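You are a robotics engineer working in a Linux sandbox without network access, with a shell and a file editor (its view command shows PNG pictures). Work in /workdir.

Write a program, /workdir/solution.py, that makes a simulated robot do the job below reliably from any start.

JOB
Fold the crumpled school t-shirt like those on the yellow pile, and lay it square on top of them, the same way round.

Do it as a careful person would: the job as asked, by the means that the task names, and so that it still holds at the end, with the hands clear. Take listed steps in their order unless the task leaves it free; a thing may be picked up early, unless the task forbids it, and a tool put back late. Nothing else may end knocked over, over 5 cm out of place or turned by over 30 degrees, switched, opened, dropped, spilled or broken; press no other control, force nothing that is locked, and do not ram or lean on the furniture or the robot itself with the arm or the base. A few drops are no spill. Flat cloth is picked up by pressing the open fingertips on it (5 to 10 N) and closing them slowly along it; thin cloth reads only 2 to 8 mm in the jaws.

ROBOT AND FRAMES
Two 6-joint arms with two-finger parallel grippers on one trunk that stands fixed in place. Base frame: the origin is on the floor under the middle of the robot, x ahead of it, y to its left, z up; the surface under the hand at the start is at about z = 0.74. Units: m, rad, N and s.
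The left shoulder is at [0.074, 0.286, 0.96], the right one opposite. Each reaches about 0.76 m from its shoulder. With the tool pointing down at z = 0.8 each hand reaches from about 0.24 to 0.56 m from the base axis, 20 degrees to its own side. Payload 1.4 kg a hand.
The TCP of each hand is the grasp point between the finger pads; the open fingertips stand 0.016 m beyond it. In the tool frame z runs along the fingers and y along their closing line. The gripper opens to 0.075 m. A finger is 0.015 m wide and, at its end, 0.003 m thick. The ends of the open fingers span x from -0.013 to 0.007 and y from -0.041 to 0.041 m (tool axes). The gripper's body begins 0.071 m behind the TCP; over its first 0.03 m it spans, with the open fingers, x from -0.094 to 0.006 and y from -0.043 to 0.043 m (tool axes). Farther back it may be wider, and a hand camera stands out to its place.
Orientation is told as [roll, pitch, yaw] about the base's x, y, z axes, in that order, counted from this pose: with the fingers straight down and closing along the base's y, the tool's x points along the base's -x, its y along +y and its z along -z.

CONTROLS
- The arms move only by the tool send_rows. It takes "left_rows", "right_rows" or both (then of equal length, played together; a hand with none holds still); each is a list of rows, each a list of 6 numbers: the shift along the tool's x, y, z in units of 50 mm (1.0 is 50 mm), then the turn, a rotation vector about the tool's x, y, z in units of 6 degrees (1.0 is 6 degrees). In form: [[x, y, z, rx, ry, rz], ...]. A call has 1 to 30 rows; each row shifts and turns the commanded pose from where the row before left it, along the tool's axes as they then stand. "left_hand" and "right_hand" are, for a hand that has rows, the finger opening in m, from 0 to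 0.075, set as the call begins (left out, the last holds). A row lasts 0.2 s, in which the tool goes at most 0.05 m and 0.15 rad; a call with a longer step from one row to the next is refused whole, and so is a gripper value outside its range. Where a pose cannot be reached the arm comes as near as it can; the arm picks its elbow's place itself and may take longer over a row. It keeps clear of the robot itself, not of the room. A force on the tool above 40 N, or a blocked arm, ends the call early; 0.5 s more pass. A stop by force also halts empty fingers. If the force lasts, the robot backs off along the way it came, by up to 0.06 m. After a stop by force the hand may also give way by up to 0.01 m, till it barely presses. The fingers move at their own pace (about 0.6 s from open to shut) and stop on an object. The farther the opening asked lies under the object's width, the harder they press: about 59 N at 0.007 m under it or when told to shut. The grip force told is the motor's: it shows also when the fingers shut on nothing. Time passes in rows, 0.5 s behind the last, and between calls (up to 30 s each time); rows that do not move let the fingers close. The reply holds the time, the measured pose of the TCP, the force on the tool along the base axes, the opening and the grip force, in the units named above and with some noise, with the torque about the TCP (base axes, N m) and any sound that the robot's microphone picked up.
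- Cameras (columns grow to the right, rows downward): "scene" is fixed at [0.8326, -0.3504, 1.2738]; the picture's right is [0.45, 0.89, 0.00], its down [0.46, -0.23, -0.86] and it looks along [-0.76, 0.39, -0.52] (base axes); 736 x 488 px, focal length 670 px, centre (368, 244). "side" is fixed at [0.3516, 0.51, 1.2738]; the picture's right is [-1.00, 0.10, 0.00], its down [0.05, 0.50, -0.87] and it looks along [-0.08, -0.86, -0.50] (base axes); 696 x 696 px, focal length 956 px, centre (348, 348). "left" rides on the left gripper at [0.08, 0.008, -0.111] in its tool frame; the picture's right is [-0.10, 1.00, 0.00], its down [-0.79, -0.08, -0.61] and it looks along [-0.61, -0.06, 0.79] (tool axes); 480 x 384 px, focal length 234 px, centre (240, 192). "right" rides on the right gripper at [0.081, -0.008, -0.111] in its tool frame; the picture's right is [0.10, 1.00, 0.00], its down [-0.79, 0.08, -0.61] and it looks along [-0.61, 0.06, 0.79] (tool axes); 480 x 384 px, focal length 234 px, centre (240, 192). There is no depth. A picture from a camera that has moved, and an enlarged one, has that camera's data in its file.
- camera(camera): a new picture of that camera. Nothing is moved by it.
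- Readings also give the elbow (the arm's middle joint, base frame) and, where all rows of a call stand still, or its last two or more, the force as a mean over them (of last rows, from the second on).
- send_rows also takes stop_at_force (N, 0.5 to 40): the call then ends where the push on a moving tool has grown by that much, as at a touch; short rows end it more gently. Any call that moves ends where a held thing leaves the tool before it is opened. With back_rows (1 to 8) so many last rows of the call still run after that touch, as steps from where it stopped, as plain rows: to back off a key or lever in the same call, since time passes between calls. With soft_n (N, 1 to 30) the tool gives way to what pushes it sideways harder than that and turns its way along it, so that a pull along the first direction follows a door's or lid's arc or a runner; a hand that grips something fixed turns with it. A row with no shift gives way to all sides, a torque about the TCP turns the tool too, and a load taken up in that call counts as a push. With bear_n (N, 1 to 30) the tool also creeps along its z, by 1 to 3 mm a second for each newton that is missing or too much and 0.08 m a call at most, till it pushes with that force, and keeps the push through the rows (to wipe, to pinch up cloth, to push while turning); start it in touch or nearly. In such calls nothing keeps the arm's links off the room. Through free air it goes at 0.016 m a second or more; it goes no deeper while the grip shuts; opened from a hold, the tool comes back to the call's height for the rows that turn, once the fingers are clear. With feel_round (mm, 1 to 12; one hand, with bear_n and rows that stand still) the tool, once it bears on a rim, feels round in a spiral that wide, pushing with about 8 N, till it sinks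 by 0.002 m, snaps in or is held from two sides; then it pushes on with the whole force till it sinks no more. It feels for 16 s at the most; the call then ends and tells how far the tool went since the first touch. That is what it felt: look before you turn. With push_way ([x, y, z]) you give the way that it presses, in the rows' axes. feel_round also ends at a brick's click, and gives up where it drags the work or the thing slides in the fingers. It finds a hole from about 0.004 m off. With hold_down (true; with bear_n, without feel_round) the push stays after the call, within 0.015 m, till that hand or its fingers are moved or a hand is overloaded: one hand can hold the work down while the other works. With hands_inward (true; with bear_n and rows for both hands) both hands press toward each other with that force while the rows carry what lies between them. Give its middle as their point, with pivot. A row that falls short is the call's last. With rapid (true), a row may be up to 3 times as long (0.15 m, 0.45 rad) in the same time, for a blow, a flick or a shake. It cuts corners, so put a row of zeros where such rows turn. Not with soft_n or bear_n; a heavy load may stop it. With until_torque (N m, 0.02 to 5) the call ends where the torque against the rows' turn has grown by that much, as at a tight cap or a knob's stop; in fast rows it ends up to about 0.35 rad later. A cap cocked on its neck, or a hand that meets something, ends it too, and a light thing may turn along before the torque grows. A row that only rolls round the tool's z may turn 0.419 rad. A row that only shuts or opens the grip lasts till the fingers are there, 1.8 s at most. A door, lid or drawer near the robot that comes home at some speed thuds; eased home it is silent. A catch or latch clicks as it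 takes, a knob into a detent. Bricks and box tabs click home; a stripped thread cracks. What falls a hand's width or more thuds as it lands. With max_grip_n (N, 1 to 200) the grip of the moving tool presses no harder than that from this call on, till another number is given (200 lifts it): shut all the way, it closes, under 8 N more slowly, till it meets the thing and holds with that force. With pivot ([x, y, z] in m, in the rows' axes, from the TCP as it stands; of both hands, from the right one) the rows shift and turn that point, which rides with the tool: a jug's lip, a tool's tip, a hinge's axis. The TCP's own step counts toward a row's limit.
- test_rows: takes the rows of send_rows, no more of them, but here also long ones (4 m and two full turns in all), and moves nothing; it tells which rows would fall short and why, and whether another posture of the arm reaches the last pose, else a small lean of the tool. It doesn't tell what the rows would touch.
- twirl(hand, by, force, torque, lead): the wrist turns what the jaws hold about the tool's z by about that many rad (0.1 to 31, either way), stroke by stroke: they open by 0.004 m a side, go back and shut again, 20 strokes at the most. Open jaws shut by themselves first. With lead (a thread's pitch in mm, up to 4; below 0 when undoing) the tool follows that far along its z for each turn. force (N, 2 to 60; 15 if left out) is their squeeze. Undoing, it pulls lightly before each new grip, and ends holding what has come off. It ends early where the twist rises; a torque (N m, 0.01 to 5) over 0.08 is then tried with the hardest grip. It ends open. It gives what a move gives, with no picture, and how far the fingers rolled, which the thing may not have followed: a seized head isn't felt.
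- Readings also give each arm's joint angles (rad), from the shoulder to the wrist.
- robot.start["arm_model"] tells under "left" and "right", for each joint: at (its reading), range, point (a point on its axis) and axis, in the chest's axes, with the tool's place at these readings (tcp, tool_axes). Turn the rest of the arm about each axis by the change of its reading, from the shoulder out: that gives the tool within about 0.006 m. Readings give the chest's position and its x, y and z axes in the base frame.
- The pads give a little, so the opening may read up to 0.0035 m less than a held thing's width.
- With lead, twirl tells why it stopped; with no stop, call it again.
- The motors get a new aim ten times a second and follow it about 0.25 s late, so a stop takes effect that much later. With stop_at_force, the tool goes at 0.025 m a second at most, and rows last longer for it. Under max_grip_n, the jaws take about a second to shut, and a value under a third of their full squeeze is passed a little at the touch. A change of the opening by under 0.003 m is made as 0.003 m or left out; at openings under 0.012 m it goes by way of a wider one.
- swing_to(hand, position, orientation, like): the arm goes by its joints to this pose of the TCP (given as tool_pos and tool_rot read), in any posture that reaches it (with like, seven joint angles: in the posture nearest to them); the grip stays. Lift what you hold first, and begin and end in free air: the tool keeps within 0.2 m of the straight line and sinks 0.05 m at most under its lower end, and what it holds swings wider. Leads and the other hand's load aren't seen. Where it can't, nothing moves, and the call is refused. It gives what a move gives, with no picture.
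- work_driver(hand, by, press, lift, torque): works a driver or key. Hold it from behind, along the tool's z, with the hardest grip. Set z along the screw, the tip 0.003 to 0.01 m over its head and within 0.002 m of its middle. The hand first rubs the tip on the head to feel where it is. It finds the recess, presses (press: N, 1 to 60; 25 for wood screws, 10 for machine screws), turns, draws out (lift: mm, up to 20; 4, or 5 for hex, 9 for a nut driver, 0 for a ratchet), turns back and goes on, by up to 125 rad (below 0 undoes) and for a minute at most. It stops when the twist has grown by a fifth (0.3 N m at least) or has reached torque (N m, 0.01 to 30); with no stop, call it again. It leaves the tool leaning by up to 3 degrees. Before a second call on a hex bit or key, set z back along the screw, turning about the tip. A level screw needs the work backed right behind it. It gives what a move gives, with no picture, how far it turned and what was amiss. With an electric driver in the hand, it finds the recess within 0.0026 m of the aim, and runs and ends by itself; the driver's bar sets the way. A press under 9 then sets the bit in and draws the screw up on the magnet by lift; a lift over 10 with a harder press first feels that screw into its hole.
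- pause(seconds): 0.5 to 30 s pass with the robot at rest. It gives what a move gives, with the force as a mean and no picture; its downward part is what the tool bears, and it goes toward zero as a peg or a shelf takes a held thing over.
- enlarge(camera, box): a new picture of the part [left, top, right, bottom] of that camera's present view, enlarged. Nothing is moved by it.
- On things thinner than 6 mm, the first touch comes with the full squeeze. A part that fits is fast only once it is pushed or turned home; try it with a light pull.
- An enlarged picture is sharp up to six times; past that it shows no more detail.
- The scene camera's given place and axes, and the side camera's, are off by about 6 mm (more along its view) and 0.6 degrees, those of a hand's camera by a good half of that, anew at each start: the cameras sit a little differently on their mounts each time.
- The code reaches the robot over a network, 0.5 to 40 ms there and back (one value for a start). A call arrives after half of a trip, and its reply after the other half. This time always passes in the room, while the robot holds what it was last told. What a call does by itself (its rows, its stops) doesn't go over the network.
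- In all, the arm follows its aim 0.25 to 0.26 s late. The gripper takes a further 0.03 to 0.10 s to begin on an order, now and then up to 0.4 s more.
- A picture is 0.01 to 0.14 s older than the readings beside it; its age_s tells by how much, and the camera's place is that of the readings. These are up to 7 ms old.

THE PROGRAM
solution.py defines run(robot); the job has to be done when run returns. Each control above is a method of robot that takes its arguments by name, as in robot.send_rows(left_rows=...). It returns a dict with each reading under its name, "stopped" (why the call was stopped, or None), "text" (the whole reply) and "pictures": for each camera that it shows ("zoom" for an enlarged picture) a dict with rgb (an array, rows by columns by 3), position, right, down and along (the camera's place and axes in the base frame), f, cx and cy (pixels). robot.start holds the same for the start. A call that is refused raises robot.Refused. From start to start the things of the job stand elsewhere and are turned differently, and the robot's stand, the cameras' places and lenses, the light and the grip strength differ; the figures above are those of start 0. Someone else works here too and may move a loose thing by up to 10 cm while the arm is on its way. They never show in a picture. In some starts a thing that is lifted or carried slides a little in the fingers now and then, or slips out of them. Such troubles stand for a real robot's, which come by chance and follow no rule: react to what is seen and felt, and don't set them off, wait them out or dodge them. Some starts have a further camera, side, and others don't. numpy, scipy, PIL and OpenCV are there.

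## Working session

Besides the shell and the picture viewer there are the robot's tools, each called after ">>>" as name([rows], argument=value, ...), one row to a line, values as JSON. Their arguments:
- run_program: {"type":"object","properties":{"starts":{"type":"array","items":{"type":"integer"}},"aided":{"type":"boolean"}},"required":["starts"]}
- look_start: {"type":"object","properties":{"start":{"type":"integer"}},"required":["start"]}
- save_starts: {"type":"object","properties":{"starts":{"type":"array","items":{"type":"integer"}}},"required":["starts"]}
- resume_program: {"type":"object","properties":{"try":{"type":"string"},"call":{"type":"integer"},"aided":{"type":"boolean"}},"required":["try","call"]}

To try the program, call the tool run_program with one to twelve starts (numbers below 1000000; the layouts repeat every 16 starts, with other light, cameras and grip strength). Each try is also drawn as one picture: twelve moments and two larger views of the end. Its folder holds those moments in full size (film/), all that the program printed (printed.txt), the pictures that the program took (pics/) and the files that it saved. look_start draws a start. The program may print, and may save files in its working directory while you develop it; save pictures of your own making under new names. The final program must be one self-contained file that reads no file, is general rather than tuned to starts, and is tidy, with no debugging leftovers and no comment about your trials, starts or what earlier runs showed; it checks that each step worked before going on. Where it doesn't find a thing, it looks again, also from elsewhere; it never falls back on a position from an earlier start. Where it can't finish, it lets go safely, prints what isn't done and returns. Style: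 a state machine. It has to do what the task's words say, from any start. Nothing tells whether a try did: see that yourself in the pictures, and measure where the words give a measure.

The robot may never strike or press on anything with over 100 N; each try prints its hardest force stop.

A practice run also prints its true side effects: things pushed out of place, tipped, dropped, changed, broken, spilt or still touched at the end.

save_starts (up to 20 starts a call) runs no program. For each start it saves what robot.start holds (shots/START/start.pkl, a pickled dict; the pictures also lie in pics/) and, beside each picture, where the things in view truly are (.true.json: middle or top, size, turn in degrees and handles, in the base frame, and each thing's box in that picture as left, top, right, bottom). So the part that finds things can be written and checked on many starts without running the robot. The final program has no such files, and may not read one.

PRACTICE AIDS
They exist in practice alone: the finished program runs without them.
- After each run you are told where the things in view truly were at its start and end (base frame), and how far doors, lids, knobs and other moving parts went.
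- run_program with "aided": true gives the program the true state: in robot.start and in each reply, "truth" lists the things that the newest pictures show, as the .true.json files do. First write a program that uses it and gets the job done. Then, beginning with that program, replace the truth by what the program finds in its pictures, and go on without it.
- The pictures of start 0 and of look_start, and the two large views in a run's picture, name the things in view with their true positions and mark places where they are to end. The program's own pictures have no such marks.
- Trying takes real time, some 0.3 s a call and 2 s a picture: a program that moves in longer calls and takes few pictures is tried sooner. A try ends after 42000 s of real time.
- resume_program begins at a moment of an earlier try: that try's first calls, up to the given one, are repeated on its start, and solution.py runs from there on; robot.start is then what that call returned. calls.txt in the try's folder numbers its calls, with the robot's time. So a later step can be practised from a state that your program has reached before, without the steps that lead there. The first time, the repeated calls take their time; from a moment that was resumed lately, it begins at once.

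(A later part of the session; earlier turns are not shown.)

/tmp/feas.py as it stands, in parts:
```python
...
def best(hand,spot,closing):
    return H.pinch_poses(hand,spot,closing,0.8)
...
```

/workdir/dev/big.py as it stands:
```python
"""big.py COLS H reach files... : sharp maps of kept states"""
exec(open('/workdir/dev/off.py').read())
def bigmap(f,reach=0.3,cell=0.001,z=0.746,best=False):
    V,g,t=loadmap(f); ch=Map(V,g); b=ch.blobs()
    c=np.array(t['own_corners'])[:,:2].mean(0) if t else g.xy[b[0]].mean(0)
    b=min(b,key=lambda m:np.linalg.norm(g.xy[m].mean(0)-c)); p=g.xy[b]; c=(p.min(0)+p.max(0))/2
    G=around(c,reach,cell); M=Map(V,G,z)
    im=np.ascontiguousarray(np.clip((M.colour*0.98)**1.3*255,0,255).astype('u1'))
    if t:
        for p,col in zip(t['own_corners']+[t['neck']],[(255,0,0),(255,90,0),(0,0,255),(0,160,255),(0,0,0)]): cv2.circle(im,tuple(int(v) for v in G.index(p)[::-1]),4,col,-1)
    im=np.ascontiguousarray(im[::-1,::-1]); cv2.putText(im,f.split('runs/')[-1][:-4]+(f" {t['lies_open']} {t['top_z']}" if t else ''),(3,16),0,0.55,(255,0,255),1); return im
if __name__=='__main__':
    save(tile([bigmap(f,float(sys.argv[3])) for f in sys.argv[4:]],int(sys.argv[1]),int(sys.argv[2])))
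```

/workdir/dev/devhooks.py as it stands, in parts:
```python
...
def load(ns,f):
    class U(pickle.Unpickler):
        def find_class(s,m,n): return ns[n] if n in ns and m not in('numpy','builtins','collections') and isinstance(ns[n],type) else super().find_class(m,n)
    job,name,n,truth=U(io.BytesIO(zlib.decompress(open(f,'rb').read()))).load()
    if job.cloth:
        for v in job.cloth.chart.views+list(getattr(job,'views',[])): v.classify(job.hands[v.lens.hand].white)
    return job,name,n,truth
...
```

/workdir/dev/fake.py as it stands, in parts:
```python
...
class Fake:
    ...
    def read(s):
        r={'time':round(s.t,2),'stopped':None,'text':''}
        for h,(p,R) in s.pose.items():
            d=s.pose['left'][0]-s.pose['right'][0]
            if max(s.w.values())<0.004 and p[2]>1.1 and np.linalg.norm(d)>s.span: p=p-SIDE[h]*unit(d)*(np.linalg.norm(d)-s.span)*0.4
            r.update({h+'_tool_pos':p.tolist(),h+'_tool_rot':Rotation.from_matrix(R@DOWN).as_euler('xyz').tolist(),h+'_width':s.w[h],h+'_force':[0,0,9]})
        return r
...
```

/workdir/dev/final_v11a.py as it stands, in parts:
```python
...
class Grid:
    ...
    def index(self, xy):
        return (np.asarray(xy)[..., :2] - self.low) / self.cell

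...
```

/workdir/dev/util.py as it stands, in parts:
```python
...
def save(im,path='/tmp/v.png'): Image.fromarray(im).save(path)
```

View /tmp/v1.png

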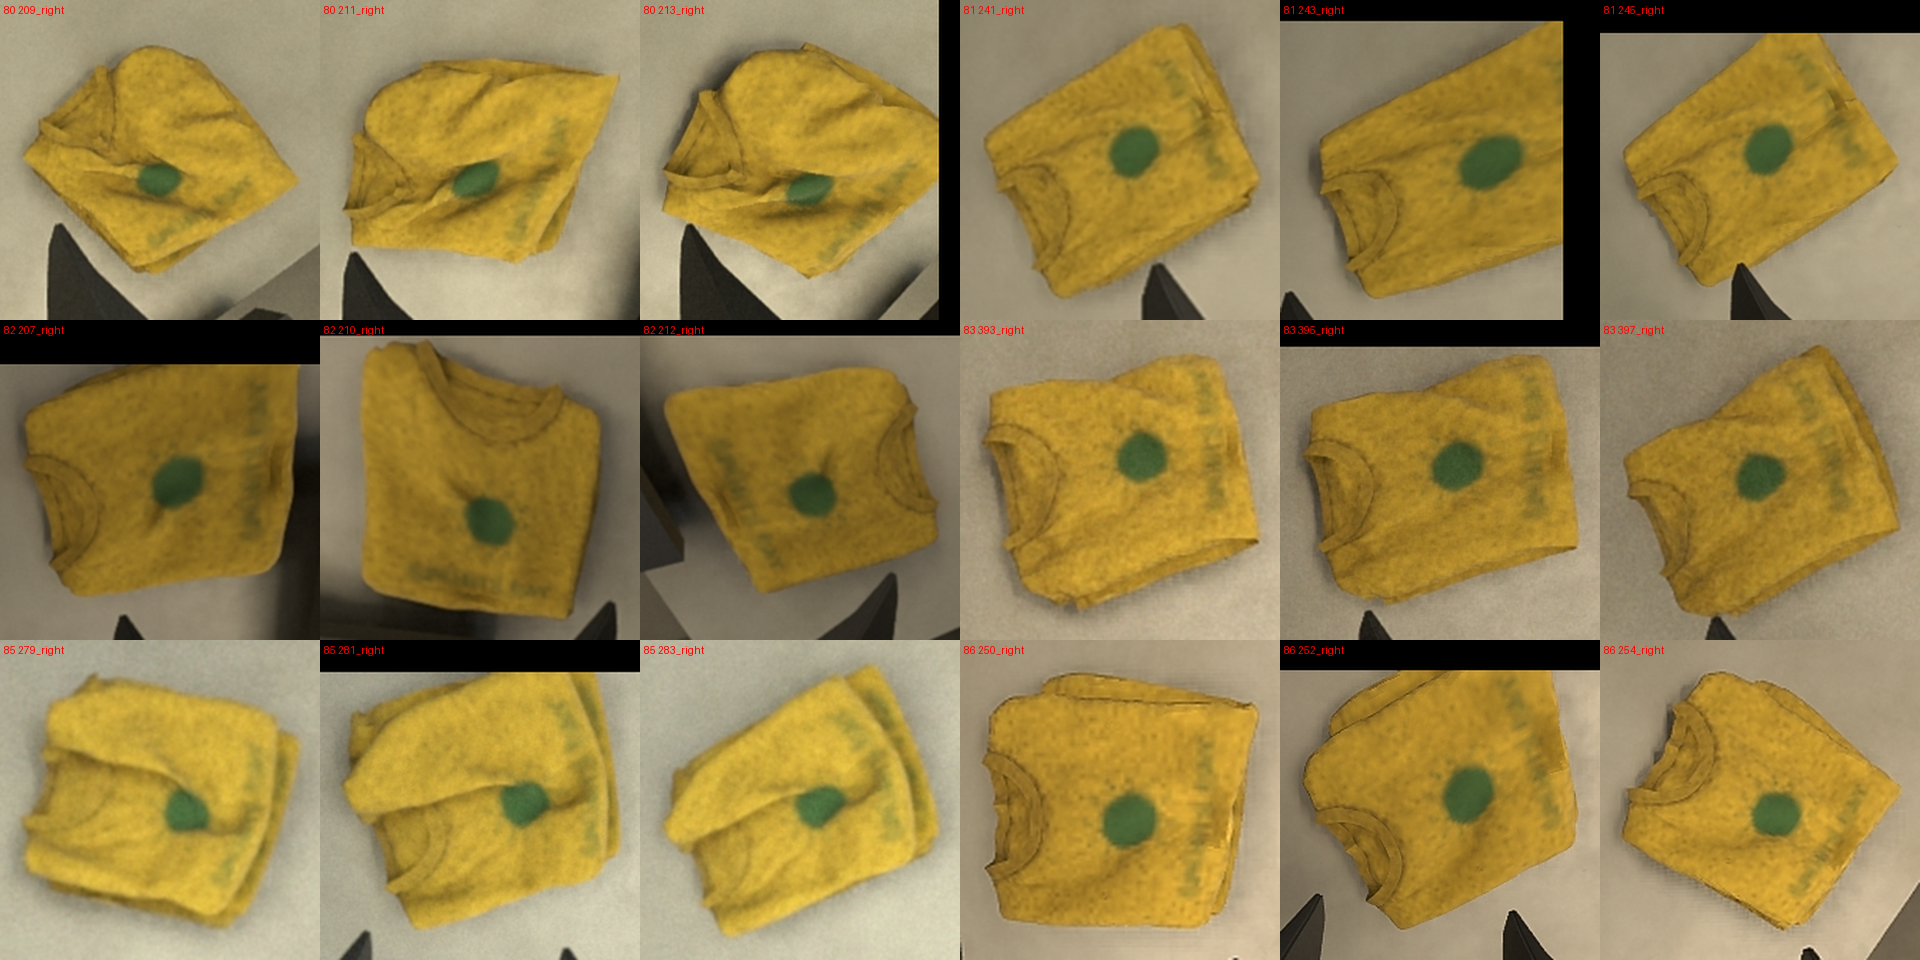

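View /tmp/v2.png

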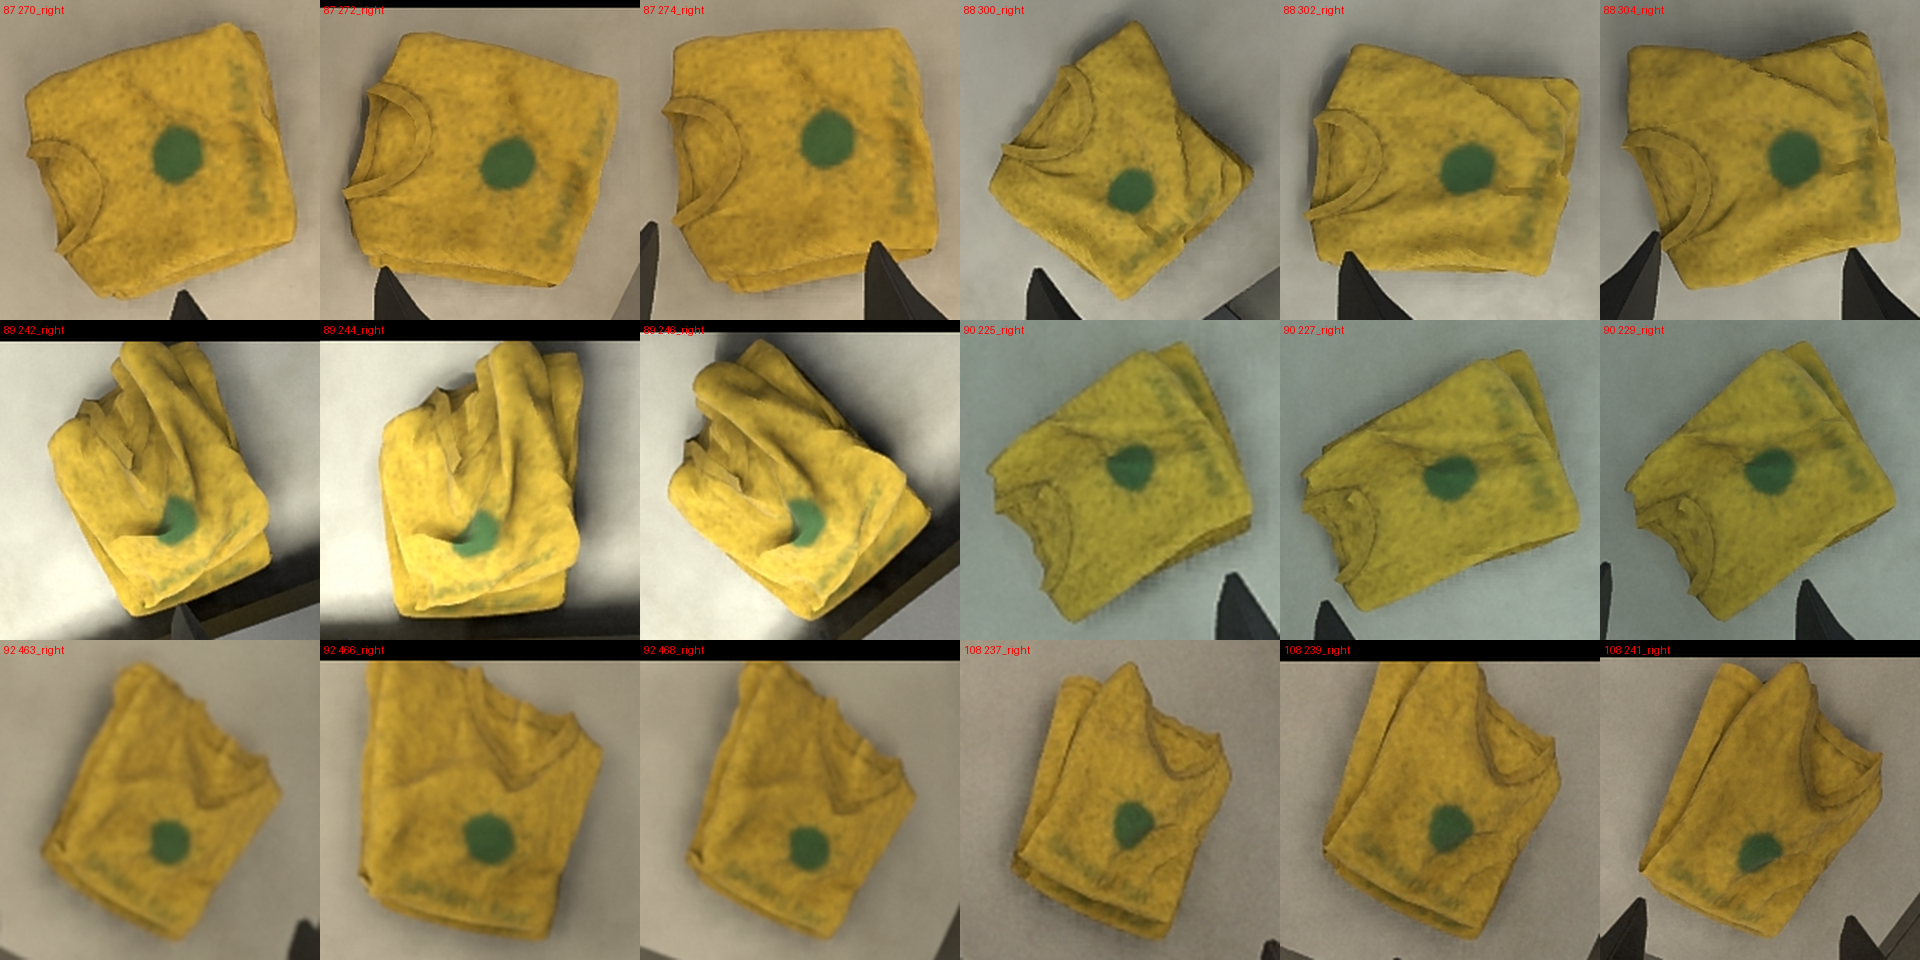

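```bash
cd /workdir && cat dev/seq.py; cat > dev/steps.py <<'EOF'
"""one near-vertical hand picture per look, from the roll on"""
import sys,glob,os,json,re,pickle
import numpy as np, cv2
from PIL import Image, ImageDraw
run=sys.argv[1]; C=int(sys.argv[2]); S=int(sys.argv[3]); starts=sys.argv[4:]
rows=[]
for s in starts:
    tiles=[]
    for f in sorted(glob.glob(f'/workdir/runs/{run}_start{s}/m*_packet.pkl')+glob.glob(f'/workdir/runs/{run}_start{s}/m*_stacked.pkl'))[-C:]:
        d=pickle.load(open(f,'rb')); c=np.array(d['truth']['centre']); best=None
        for v in d['views']:
            r=c-v['position']; z=r@v['along']; u,w=v['cx']+v['f']*(r@v['right'])/z,v['cy']+v['f']*(r@v['down'])/z
            sc=-r[2]/np.linalg.norm(r)-0.6*max(abs(u-240)/240,abs(w-150)/192)**2-np.linalg.norm(r)
            if best is None or sc>best[0]: best=sc,v
        v=best[1]; t=d['truth']; way=np.array(t['neck'][:2])-c[:2]; way/=np.linalg.norm(way)
        if 'stacked' in f: a=np.radians(list([x for x in [0]])[0]+(45 if int(s)%16==12 else 0)); way=np.array([np.cos(a),np.sin(a)])
        half=0.16 if np.linalg.norm(np.array(t['neck'][:2])-c[:2])<0.16 else 0.24
        g=np.linspace(half,-half,S); A,B=np.meshgrid(g,g,indexing='ij')
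        P=np.dstack([c[0]+A*way[0]-B*way[1],c[1]+A*way[1]+B*way[0],0*A+c[2]+0.005])-v['position']; z=P@v['along']
        im=cv2.remap(np.asarray(v['rgb']),(v['cx']+v['f']*(P@v['right'])/z).astype('f4'),(v['cy']+v['f']*(P@v['down'])/z).astype('f4'),cv2.INTER_CUBIC)
        im=np.clip(im*(200/np.percentile(im[S//3:2*S//3,S//3:2*S//3,0],80)),0,255).astype('u1')
        T=Image.fromarray(im); ImageDraw.Draw(T).text((4,4),f"{s} {os.path.basename(f)[1:-4]} z{t['top_z']}",fill=(255,0,0)); tiles.append(T)
    rows.append(tiles)
out=Image.new('RGB',(S*C,S*len(rows)))
for j,r in enumerate(rows):
    for i,im in enumerate(r): out.paste(im,(S*i,S*j))
out.save('/tmp/v.png')
EOF
python dev/steps.py 036 8 240 80 85 88 89 83
```

```text
"""seq.py RUN COLS H reach start:regex ... : sharp maps"""
import sys; A=sys.argv[1:]; __name__='x'
exec(open('/workdir/dev/big.py').read())
import re,os
ims=[]
for a in A[4:]:
    ss,pat=a.split(':')
    for s in ss.split(','):
        fs=[f for f in sorted(glob.glob(f'/workdir/runs/{A[0]}_start{s}/m*.pkl')) if re.search(pat.rstrip('$^'),os.path.basename(f))]
        if pat.endswith('$'): fs=fs[-1:]
        if pat.endswith('^'): fs=fs[:1]
        for f in fs: ims.append(bigmap(f,float(A[3]),z=0.79 if 'stacked' in f else 0.752 if 'packet' in f else 0.746))
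save(tile(ims,int(A[1]),int(A[2])))Traceback (most recent call last):
  File "/workdir/dev/steps.py", line 12, in <module>
    r=c-v['position']; z=r@v['along']; u,w=v['cx']+v['f']*(r@v['right'])/z,v['cy']+v['f']*(r@v['down'])/z
                           ~^^^^^^^^^
KeyError: 'along'
```

View /tmp/v.png

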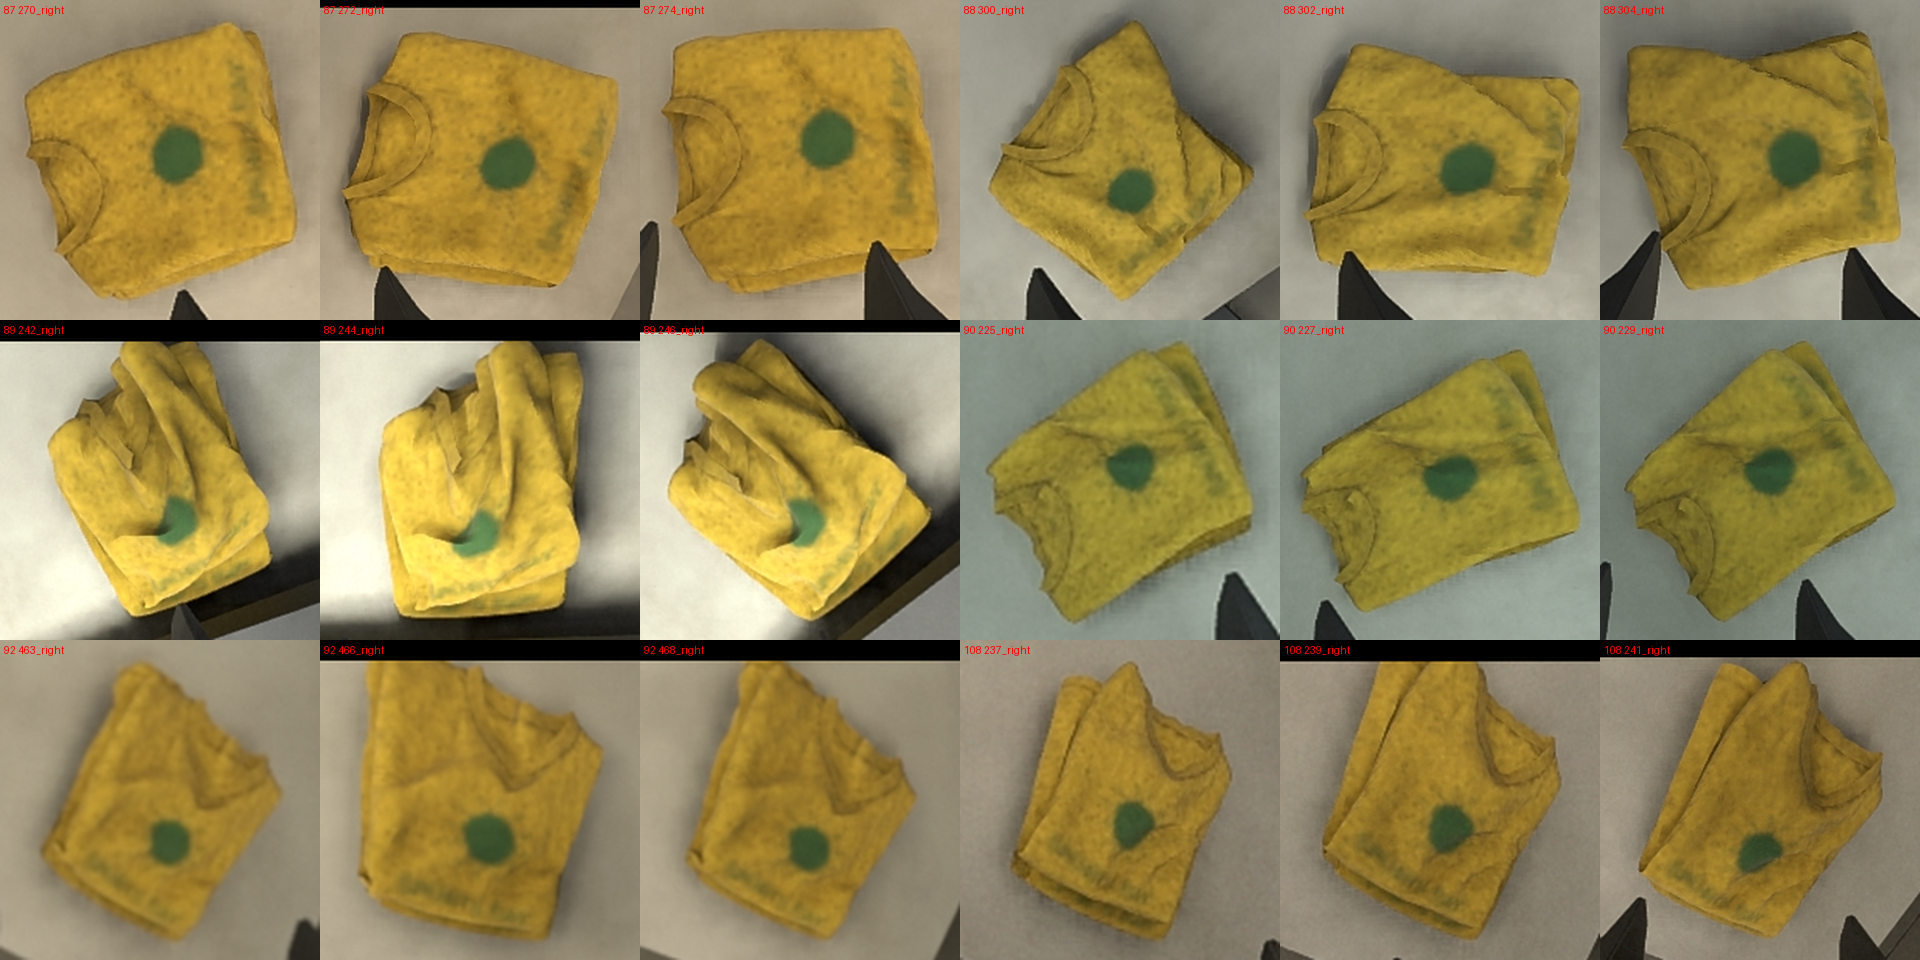

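```bash
cd /workdir && grep -n "class Lens" -A32 dev/src/20_sight.py; python - <<'EOF'
import pickle,glob
d=pickle.load(open(sorted(glob.glob('/workdir/runs/036_start80/m*_stacked.pkl'))[0],'rb')); print({k:(getattr(v,'shape',None) or v) for k,v in d['views'][0].items() if k!='arm'}.keys()); print(d['truth'])
EOF
```

```text
59:class Lens:
60-    """Where a hand's camera stood for a picture: as it was given, and corrected by an offset."""
61-
62-    def __init__(self, arm, picture):
63-        self.hand, self.read = arm.hand, arm.read
64-        self.f, self.centre = picture['f'], np.array([picture['cx'], picture['cy']]) - 0.5
65-        self.given = np.array(picture['position']), np.array([picture[k] for k in ('right', 'down', 'along')])
66-        self.basis = error_basis(arm.hand, *arm.read)
67-        self.correct(self.basis @ arm.errors)
68-
69-    def correct(self, offset):
70-        self.offset = offset
71-        R = turn(offset[3:])
72-        self.pivot = self.read[0] + offset[:3]
73-        self.position, self.axes = self.pivot + R @ (self.given[0] - self.read[0]), self.given[1] @ R.T
74-
75-    def project(self, points):
76-        local = (points - self.position) @ self.axes.T
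77-        depth = np.maximum(local[..., 2:], 1e-3)
78-        return self.centre + self.f * local[..., :2] / depth
79-
80-    def ground(self, pixels):
81-        """Where pixels meet the table, and how that changes with the offset."""
82-        rays = at((pixels - self.centre) / self.f, 1.0) @ self.axes
83-        points = self.position + rays * (TABLE - self.position[2]) / rays[:, 2:]
84-        slopes = rays[:, :2] / rays[:, 2:]
85-        slide = np.concatenate([np.broadcast_to(np.eye(2), (len(rays), 2, 2)), -slopes[..., None]], 2)
86-        swing = np.swapaxes(np.cross(np.eye(3), (points - self.pivot)[:, None]), 1, 2)
87-        return points[:, :2], np.concatenate([slide, slide @ swing], 2)
88-
89-
90-class View:
91-    """A hand camera's picture, with the pixels that show cloth and those that the robot hides."""
dict_keys(['hand', 'read', 'f', 'centre', 'given', 'basis', 'offset', 'pivot', 'position', 'axes', 'rgb', 'clear', 'white'])
{'name': 'yellow school t-shirt', 'centre': [0.351, -0.485, 0.794], 'corners': [[0.227, -0.544, 0.793], [0.432, -0.594, 0.794], [0.476, -0.428, 0.8], [0.284, -0.378, 0.8]], 'top_z': 0.82, 'own_corners': [[0.452, -0.45, 0.786], [0.409, -0.524, 0.789], [0.409, -0.519, 0.79], [0.385, -0.529, 0.803]], 'lies_open': 0.29, 'neck': [0.47, -0.514, 0.779]}
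```

```bash
cd /workdir && python - <<'EOF'
s=open('dev/steps.py').read()
s=s.replace("        for v in d['views']:\n","        for v in d['views']:\n            v['right'],v['down'],v['along']=v['axes']; v['cx'],v['cy']=v['centre']\n")
open('dev/steps.py','w').write(s)
EOF
python dev/steps.py 036 8 240 80 85 88 89 83
```

```text
(no output)
```

View /tmp/v.png

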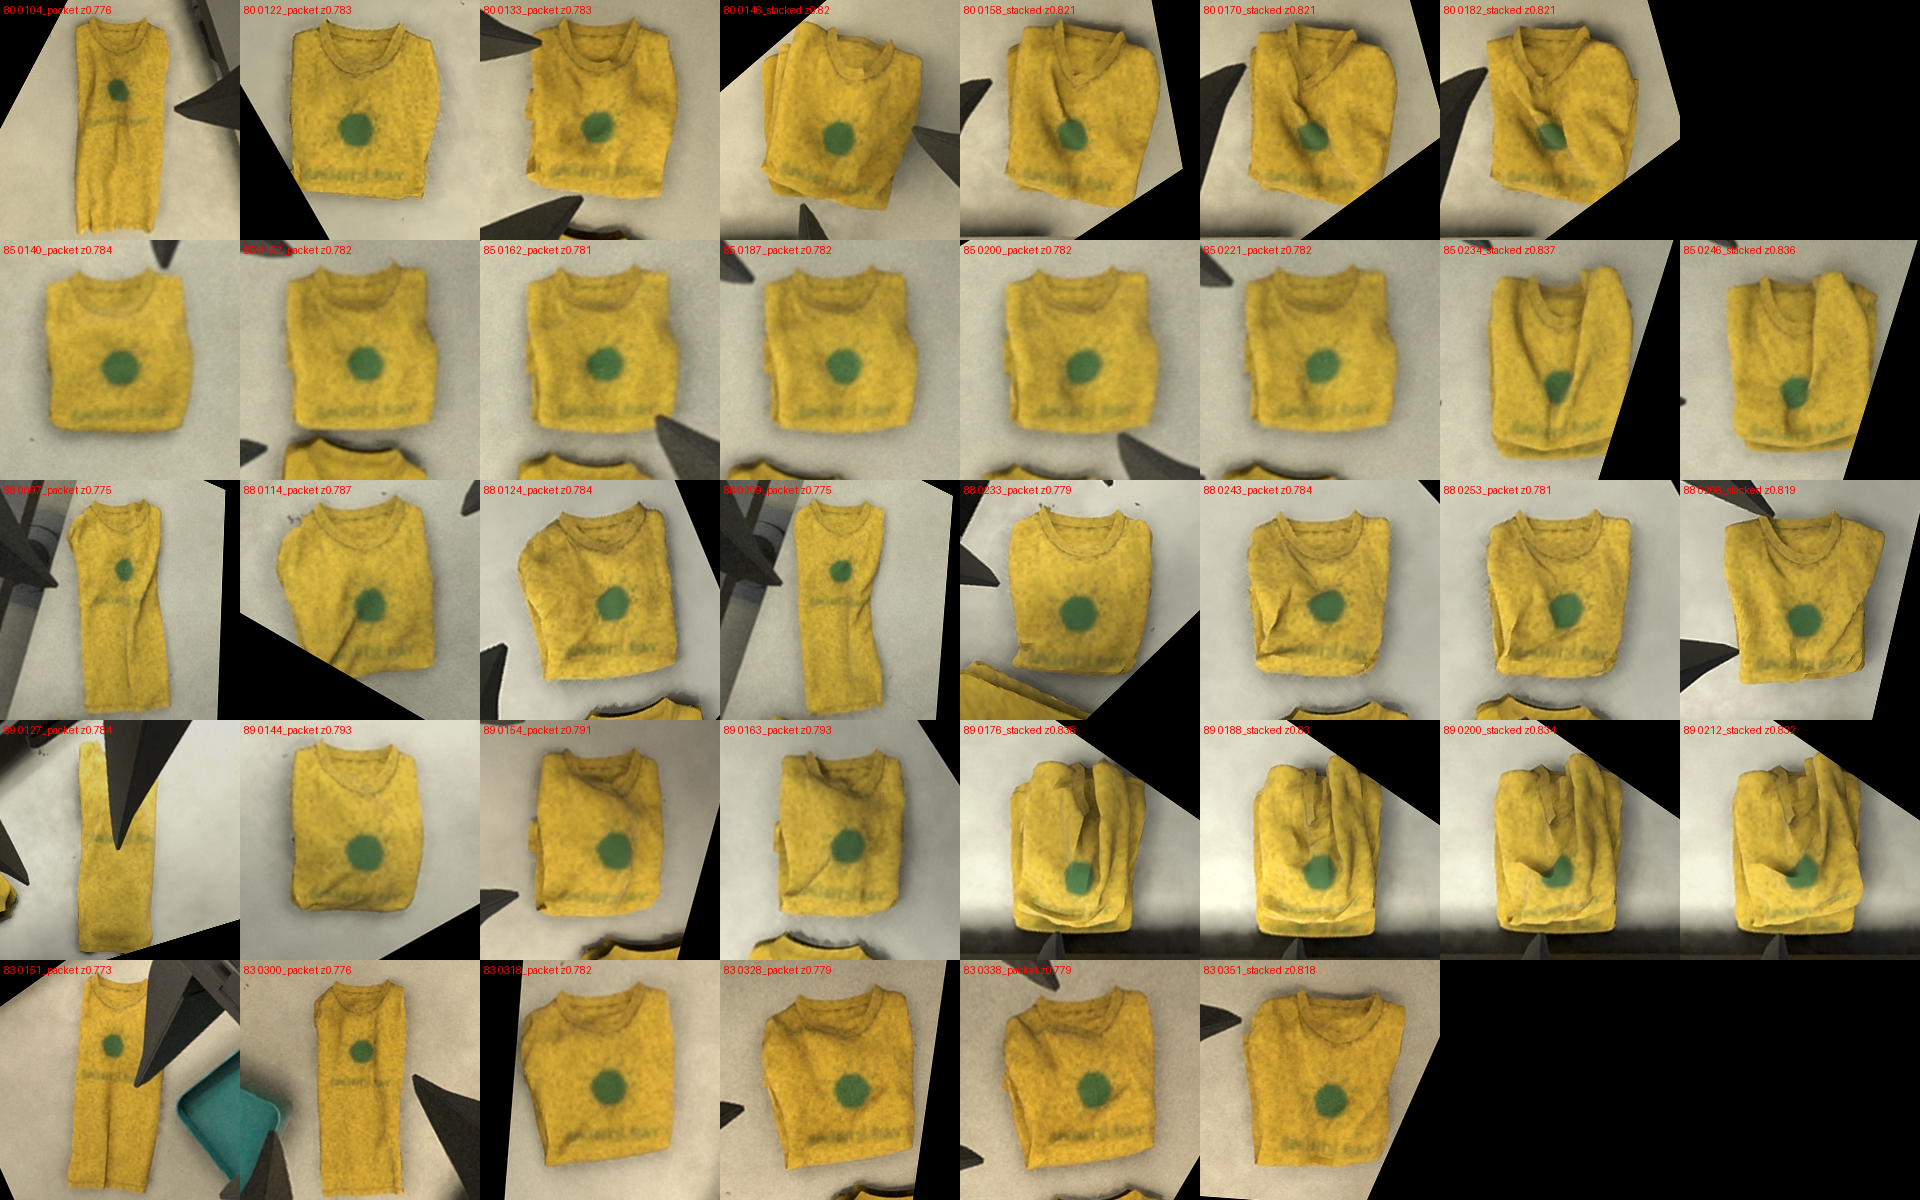

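```bash
cd /workdir && cat > dev/rects.py <<'EOF'
"""true rectangle of the shirt against the pile at each look on the pile"""
import sys,glob,os,pickle,re,ast
import numpy as np
for run in sys.argv[1:]:
  for dname in sorted(glob.glob(f'/workdir/runs/{run}_start*')):
    s=int(dname.split('start')[-1]); log=open(dname+'/log.txt').read() if os.path.exists(dname+'/log.txt') else ''
    for f in sorted(glob.glob(dname+'/m*_stacked.pkl')):
        t=pickle.load(open(f,'rb'))['truth']; n=int(os.path.basename(f)[1:5])
        L=[l for l in log.splitlines() if l.startswith(f'[{n} ') and 'stacked truth' in l]; P=[l for l in log.splitlines() if l.startswith(f'[{n} ') and 'on pile' in l]
        box=ast.literal_eval(L[0][L[0].index('{'):]).get(0.77)
        if not box: continue
        a=np.radians(box[2]+90); ax=np.array([[np.cos(a),np.sin(a)],[-np.sin(a),np.cos(a)]])
        c=(np.array(t['corners'])[:,:2]-box[:2])@ax.T; e=[c[1]-c[0],c[2]-c[1]]; e.sort(key=lambda v:-abs(v[0])/np.linalg.norm(v))
        ang=np.degrees(np.arctan(e[0][1]/e[0][0]))
        print(run,s,n,'L %3.0f W %3.0f'%tuple(1000*np.linalg.norm(v) for v in e),'ang %5.1f'%ang,'mid',(c.mean(0)*1000).round().astype(int),'centre',(((np.array(t['centre'][:2])-box[:2])@ax.T)*1000).round().astype(int),'neck',(((np.array(t['neck'][:2])-box[:2])@ax.T)*1000).round().astype(int),'top',t['top_z'],'open',t['lies_open'],'|',P[0][P[0].index('shift'):])
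EOF
python dev/rects.py 036; python dev/steps.py 036 7 240 81 82 86 87 90 92 108
```

```text
036 108 197 L 193 W 160 ang   2.1 mid [ 5 21] centre [ 4 26] neck [114  35] top 0.819 open 0.26 | shift [-0.005 -0.016] -0.157 0.034 missed 0.099
036 108 209 L 189 W 199 ang  -7.9 mid [ 1 12] centre [ 4 11] neck [110  -8] top 0.818 open 0.26 | shift [-0.007  0.007] -0.018 0.012 missed 0.109
036 80 146 L 211 W 172 ang -13.7 mid [  2 -22] centre [ -2 -21] neck [117 -50] top 0.82 open 0.29 | shift [-0.004  0.026] 0.21 0.05 missed 0.089
036 80 158 L 210 W 177 ang  -8.2 mid [ 2 -9] centre [  0 -13] neck [120 -29] top 0.821 open 0.29 | shift [-0.007  0.012] 0.245 0.041 missed 0.089
036 80 170 L 208 W 173 ang  -4.1 mid [ 0 -2] centre [-1 -7] neck [120 -12] top 0.821 open 0.28 | shift [-0.003  0.008] 0.158 0.025 missed 0.096
036 80 182 L 210 W 179 ang  -0.8 mid [0 6] centre [-1 -3] neck [119   6] top 0.821 open 0.29 | shift [-0.004  0.003] 0.123 0.018 missed 0.116
036 81 197 L 194 W 162 ang   0.2 mid [0 6] centre [1 9] neck [114  18] top 0.818 open 0.28 | shift [-0.001 -0.003] -0.087 0.013 missed 0.075
036 81 209 L 194 W 162 ang  -0.4 mid [0 5] centre [1 8] neck [114  15] top 0.819 open 0.29 | shift [-0.002 -0.002] -0.052 0.008 missed 0.069
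036 82 167 L 209 W 175 ang  -1.8 mid [ 2 -9] centre [-5 -4] neck [113 -12] top 0.812 open 0.29 | shift [-0.004  0.007] 0.07 0.016 missed 0.067
036 82 179 L 208 W 175 ang  -0.2 mid [-1 -3] centre [-6 -1] neck [109   3] top 0.813 open 0.29 | shift [0.    0.001] 0.0 0.001 missed 0.076
036 83 351 L 204 W 188 ang -10.0 mid [ 4 -2] centre [5 4] neck [118 -25] top 0.818 open 0.3 | shift [-0.002 -0.001] 0.018 0.004 missed 0.117
036 85 234 L 177 W 165 ang  -7.2 mid [ 17 -10] centre [ 27 -11] neck [128 -17] top 0.837 open 0.28 | shift [-0.019  0.01 ] 0.035 0.025 missed 0.118
036 85 246 L 178 W 180 ang  -6.2 mid [14 -4] centre [18 -3] neck [121   0] top 0.836 open 0.28 | shift [-0.004  0.002] 0.07 0.013 missed 0.133
036 86 205 L 207 W 182 ang  -8.5 mid [-3 -8] centre [ -8 -10] neck [103 -27] top 0.815 open 0.29 | shift [0.003 0.013] 0.14 0.028 missed 0.074
036 86 217 L 213 W 169 ang  -0.2 mid [2 5] centre [-3  0] neck [110   4] top 0.815 open 0.3 | shift [-0.004 -0.001] -0.018 0.006 missed 0.096
036 87 213 L 183 W 179 ang  -7.9 mid [-7  0] centre [-2 -2] neck [112 -16] top 0.816 open 0.3 | shift [-0.002  0.007] 0.14 0.023 missed 0.133
036 87 225 L 188 W 178 ang  -1.9 mid [-5  4] centre [-4  6] neck [108  10] top 0.815 open 0.3 | shift [-0.001 -0.022] -0.07 0.03 missed 0.112
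036 87 237 L 187 W 180 ang  -5.3 mid [-9  3] centre [-4  2] neck [109  -4] top 0.815 open 0.31 | shift [-0.    -0.001] -0.035 0.005 missed 0.137
036 88 266 L 193 W 162 ang -13.4 mid [-8 -3] centre [-3  3] neck [111   3] top 0.819 open 0.28 | shift [ 0.003 -0.002] 0.0 0.004 missed 0.143
036 89 176 L 188 W 176 ang  -9.1 mid [14 -4] centre [ 20 -12] neck [127 -27] top 0.838 open 0.24 | shift [0.002 0.003] 0.245 0.031 missed 0.152
036 89 188 L 181 W 155 ang  -1.5 mid [23 -8] centre [25 -8] neck [121  -9] top 0.83 open 0.23 | shift [-0.009 -0.001] 0.158 0.026 missed 0.124
036 89 200 L 182 W 148 ang  -1.2 mid [13 -5] centre [20 -7] neck [123   3] top 0.834 open 0.24 | shift [ 0.001 -0.001] 0.158 0.019 missed 0.143
036 89 212 L 176 W 153 ang   2.0 mid [13 -9] centre [21 -9] neck [124   4] top 0.832 open 0.24 | shift [-0.002  0.003] 0.087 0.014 missed 0.117
036 90 182 L 177 W 168 ang   2.6 mid [-2 13] centre [-1 11] neck [103  26] top 0.823 open 0.26 | shift [ 0.    -0.006] -0.105 0.018 missed 0.078
036 90 194 L 177 W 168 ang   2.2 mid [-1 10] centre [0 8] neck [103  18] top 0.824 open 0.25 | shift [-0.002 -0.003] -0.087 0.013 missed 0.07
036 92 172 L 183 W 157 ang   3.3 mid [ 9 12] centre [13 20] neck [114  34] top 0.813 open 0.26 | shift [-0.009 -0.007] -0.192 0.033 missed 0.143
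036 92 184 L 178 W 162 ang  -1.5 mid [5 8] centre [ 7 15] neck [103   8] top 0.814 open 0.28 | shift [-0.009 -0.005] -0.175 0.03 missed 0.118
036 92 196 L 208 W 163 ang   3.7 mid [ 4 16] centre [-1  9] neck [ 92 -13] top 0.814 open 0.29 | shift [ 0.014 -0.003] -0.21 0.037 missed 0.148
036 92 208 L 174 W 211 ang -18.8 mid [10  5] centre [15  7] neck [104 -31] top 0.812 open 0.29 | shift [-0.016  0.002] -0.105 0.027 missed 0.182
036 92 220 L 220 W 173 ang -13.7 mid [13 14] centre [6 3] neck [ 89 -48] top 0.814 open 0.3 | shift [0.02  0.001] -0.105 0.031 missed 0.17
036 92 396 L 204 W 156 ang  10.6 mid [-4 33] centre [ 2 33] neck [101  56] top 0.815 open 0.27 | shift [-0.011 -0.026] -0.298 0.061 missed 0.093
036 92 408 L 193 W 168 ang  -2.6 mid [ 7 14] centre [ 5 13] neck [98  0] top 0.82 open 0.26 | shift [-0.007 -0.006] -0.07 0.017 missed 0.078
036 92 420 L 190 W 169 ang  -9.7 mid [-1 10] centre [1 8] neck [ 94 -13] top 0.818 open 0.27 | shift [-0.001  0.012] 0.053 0.017 missed 0.117
```

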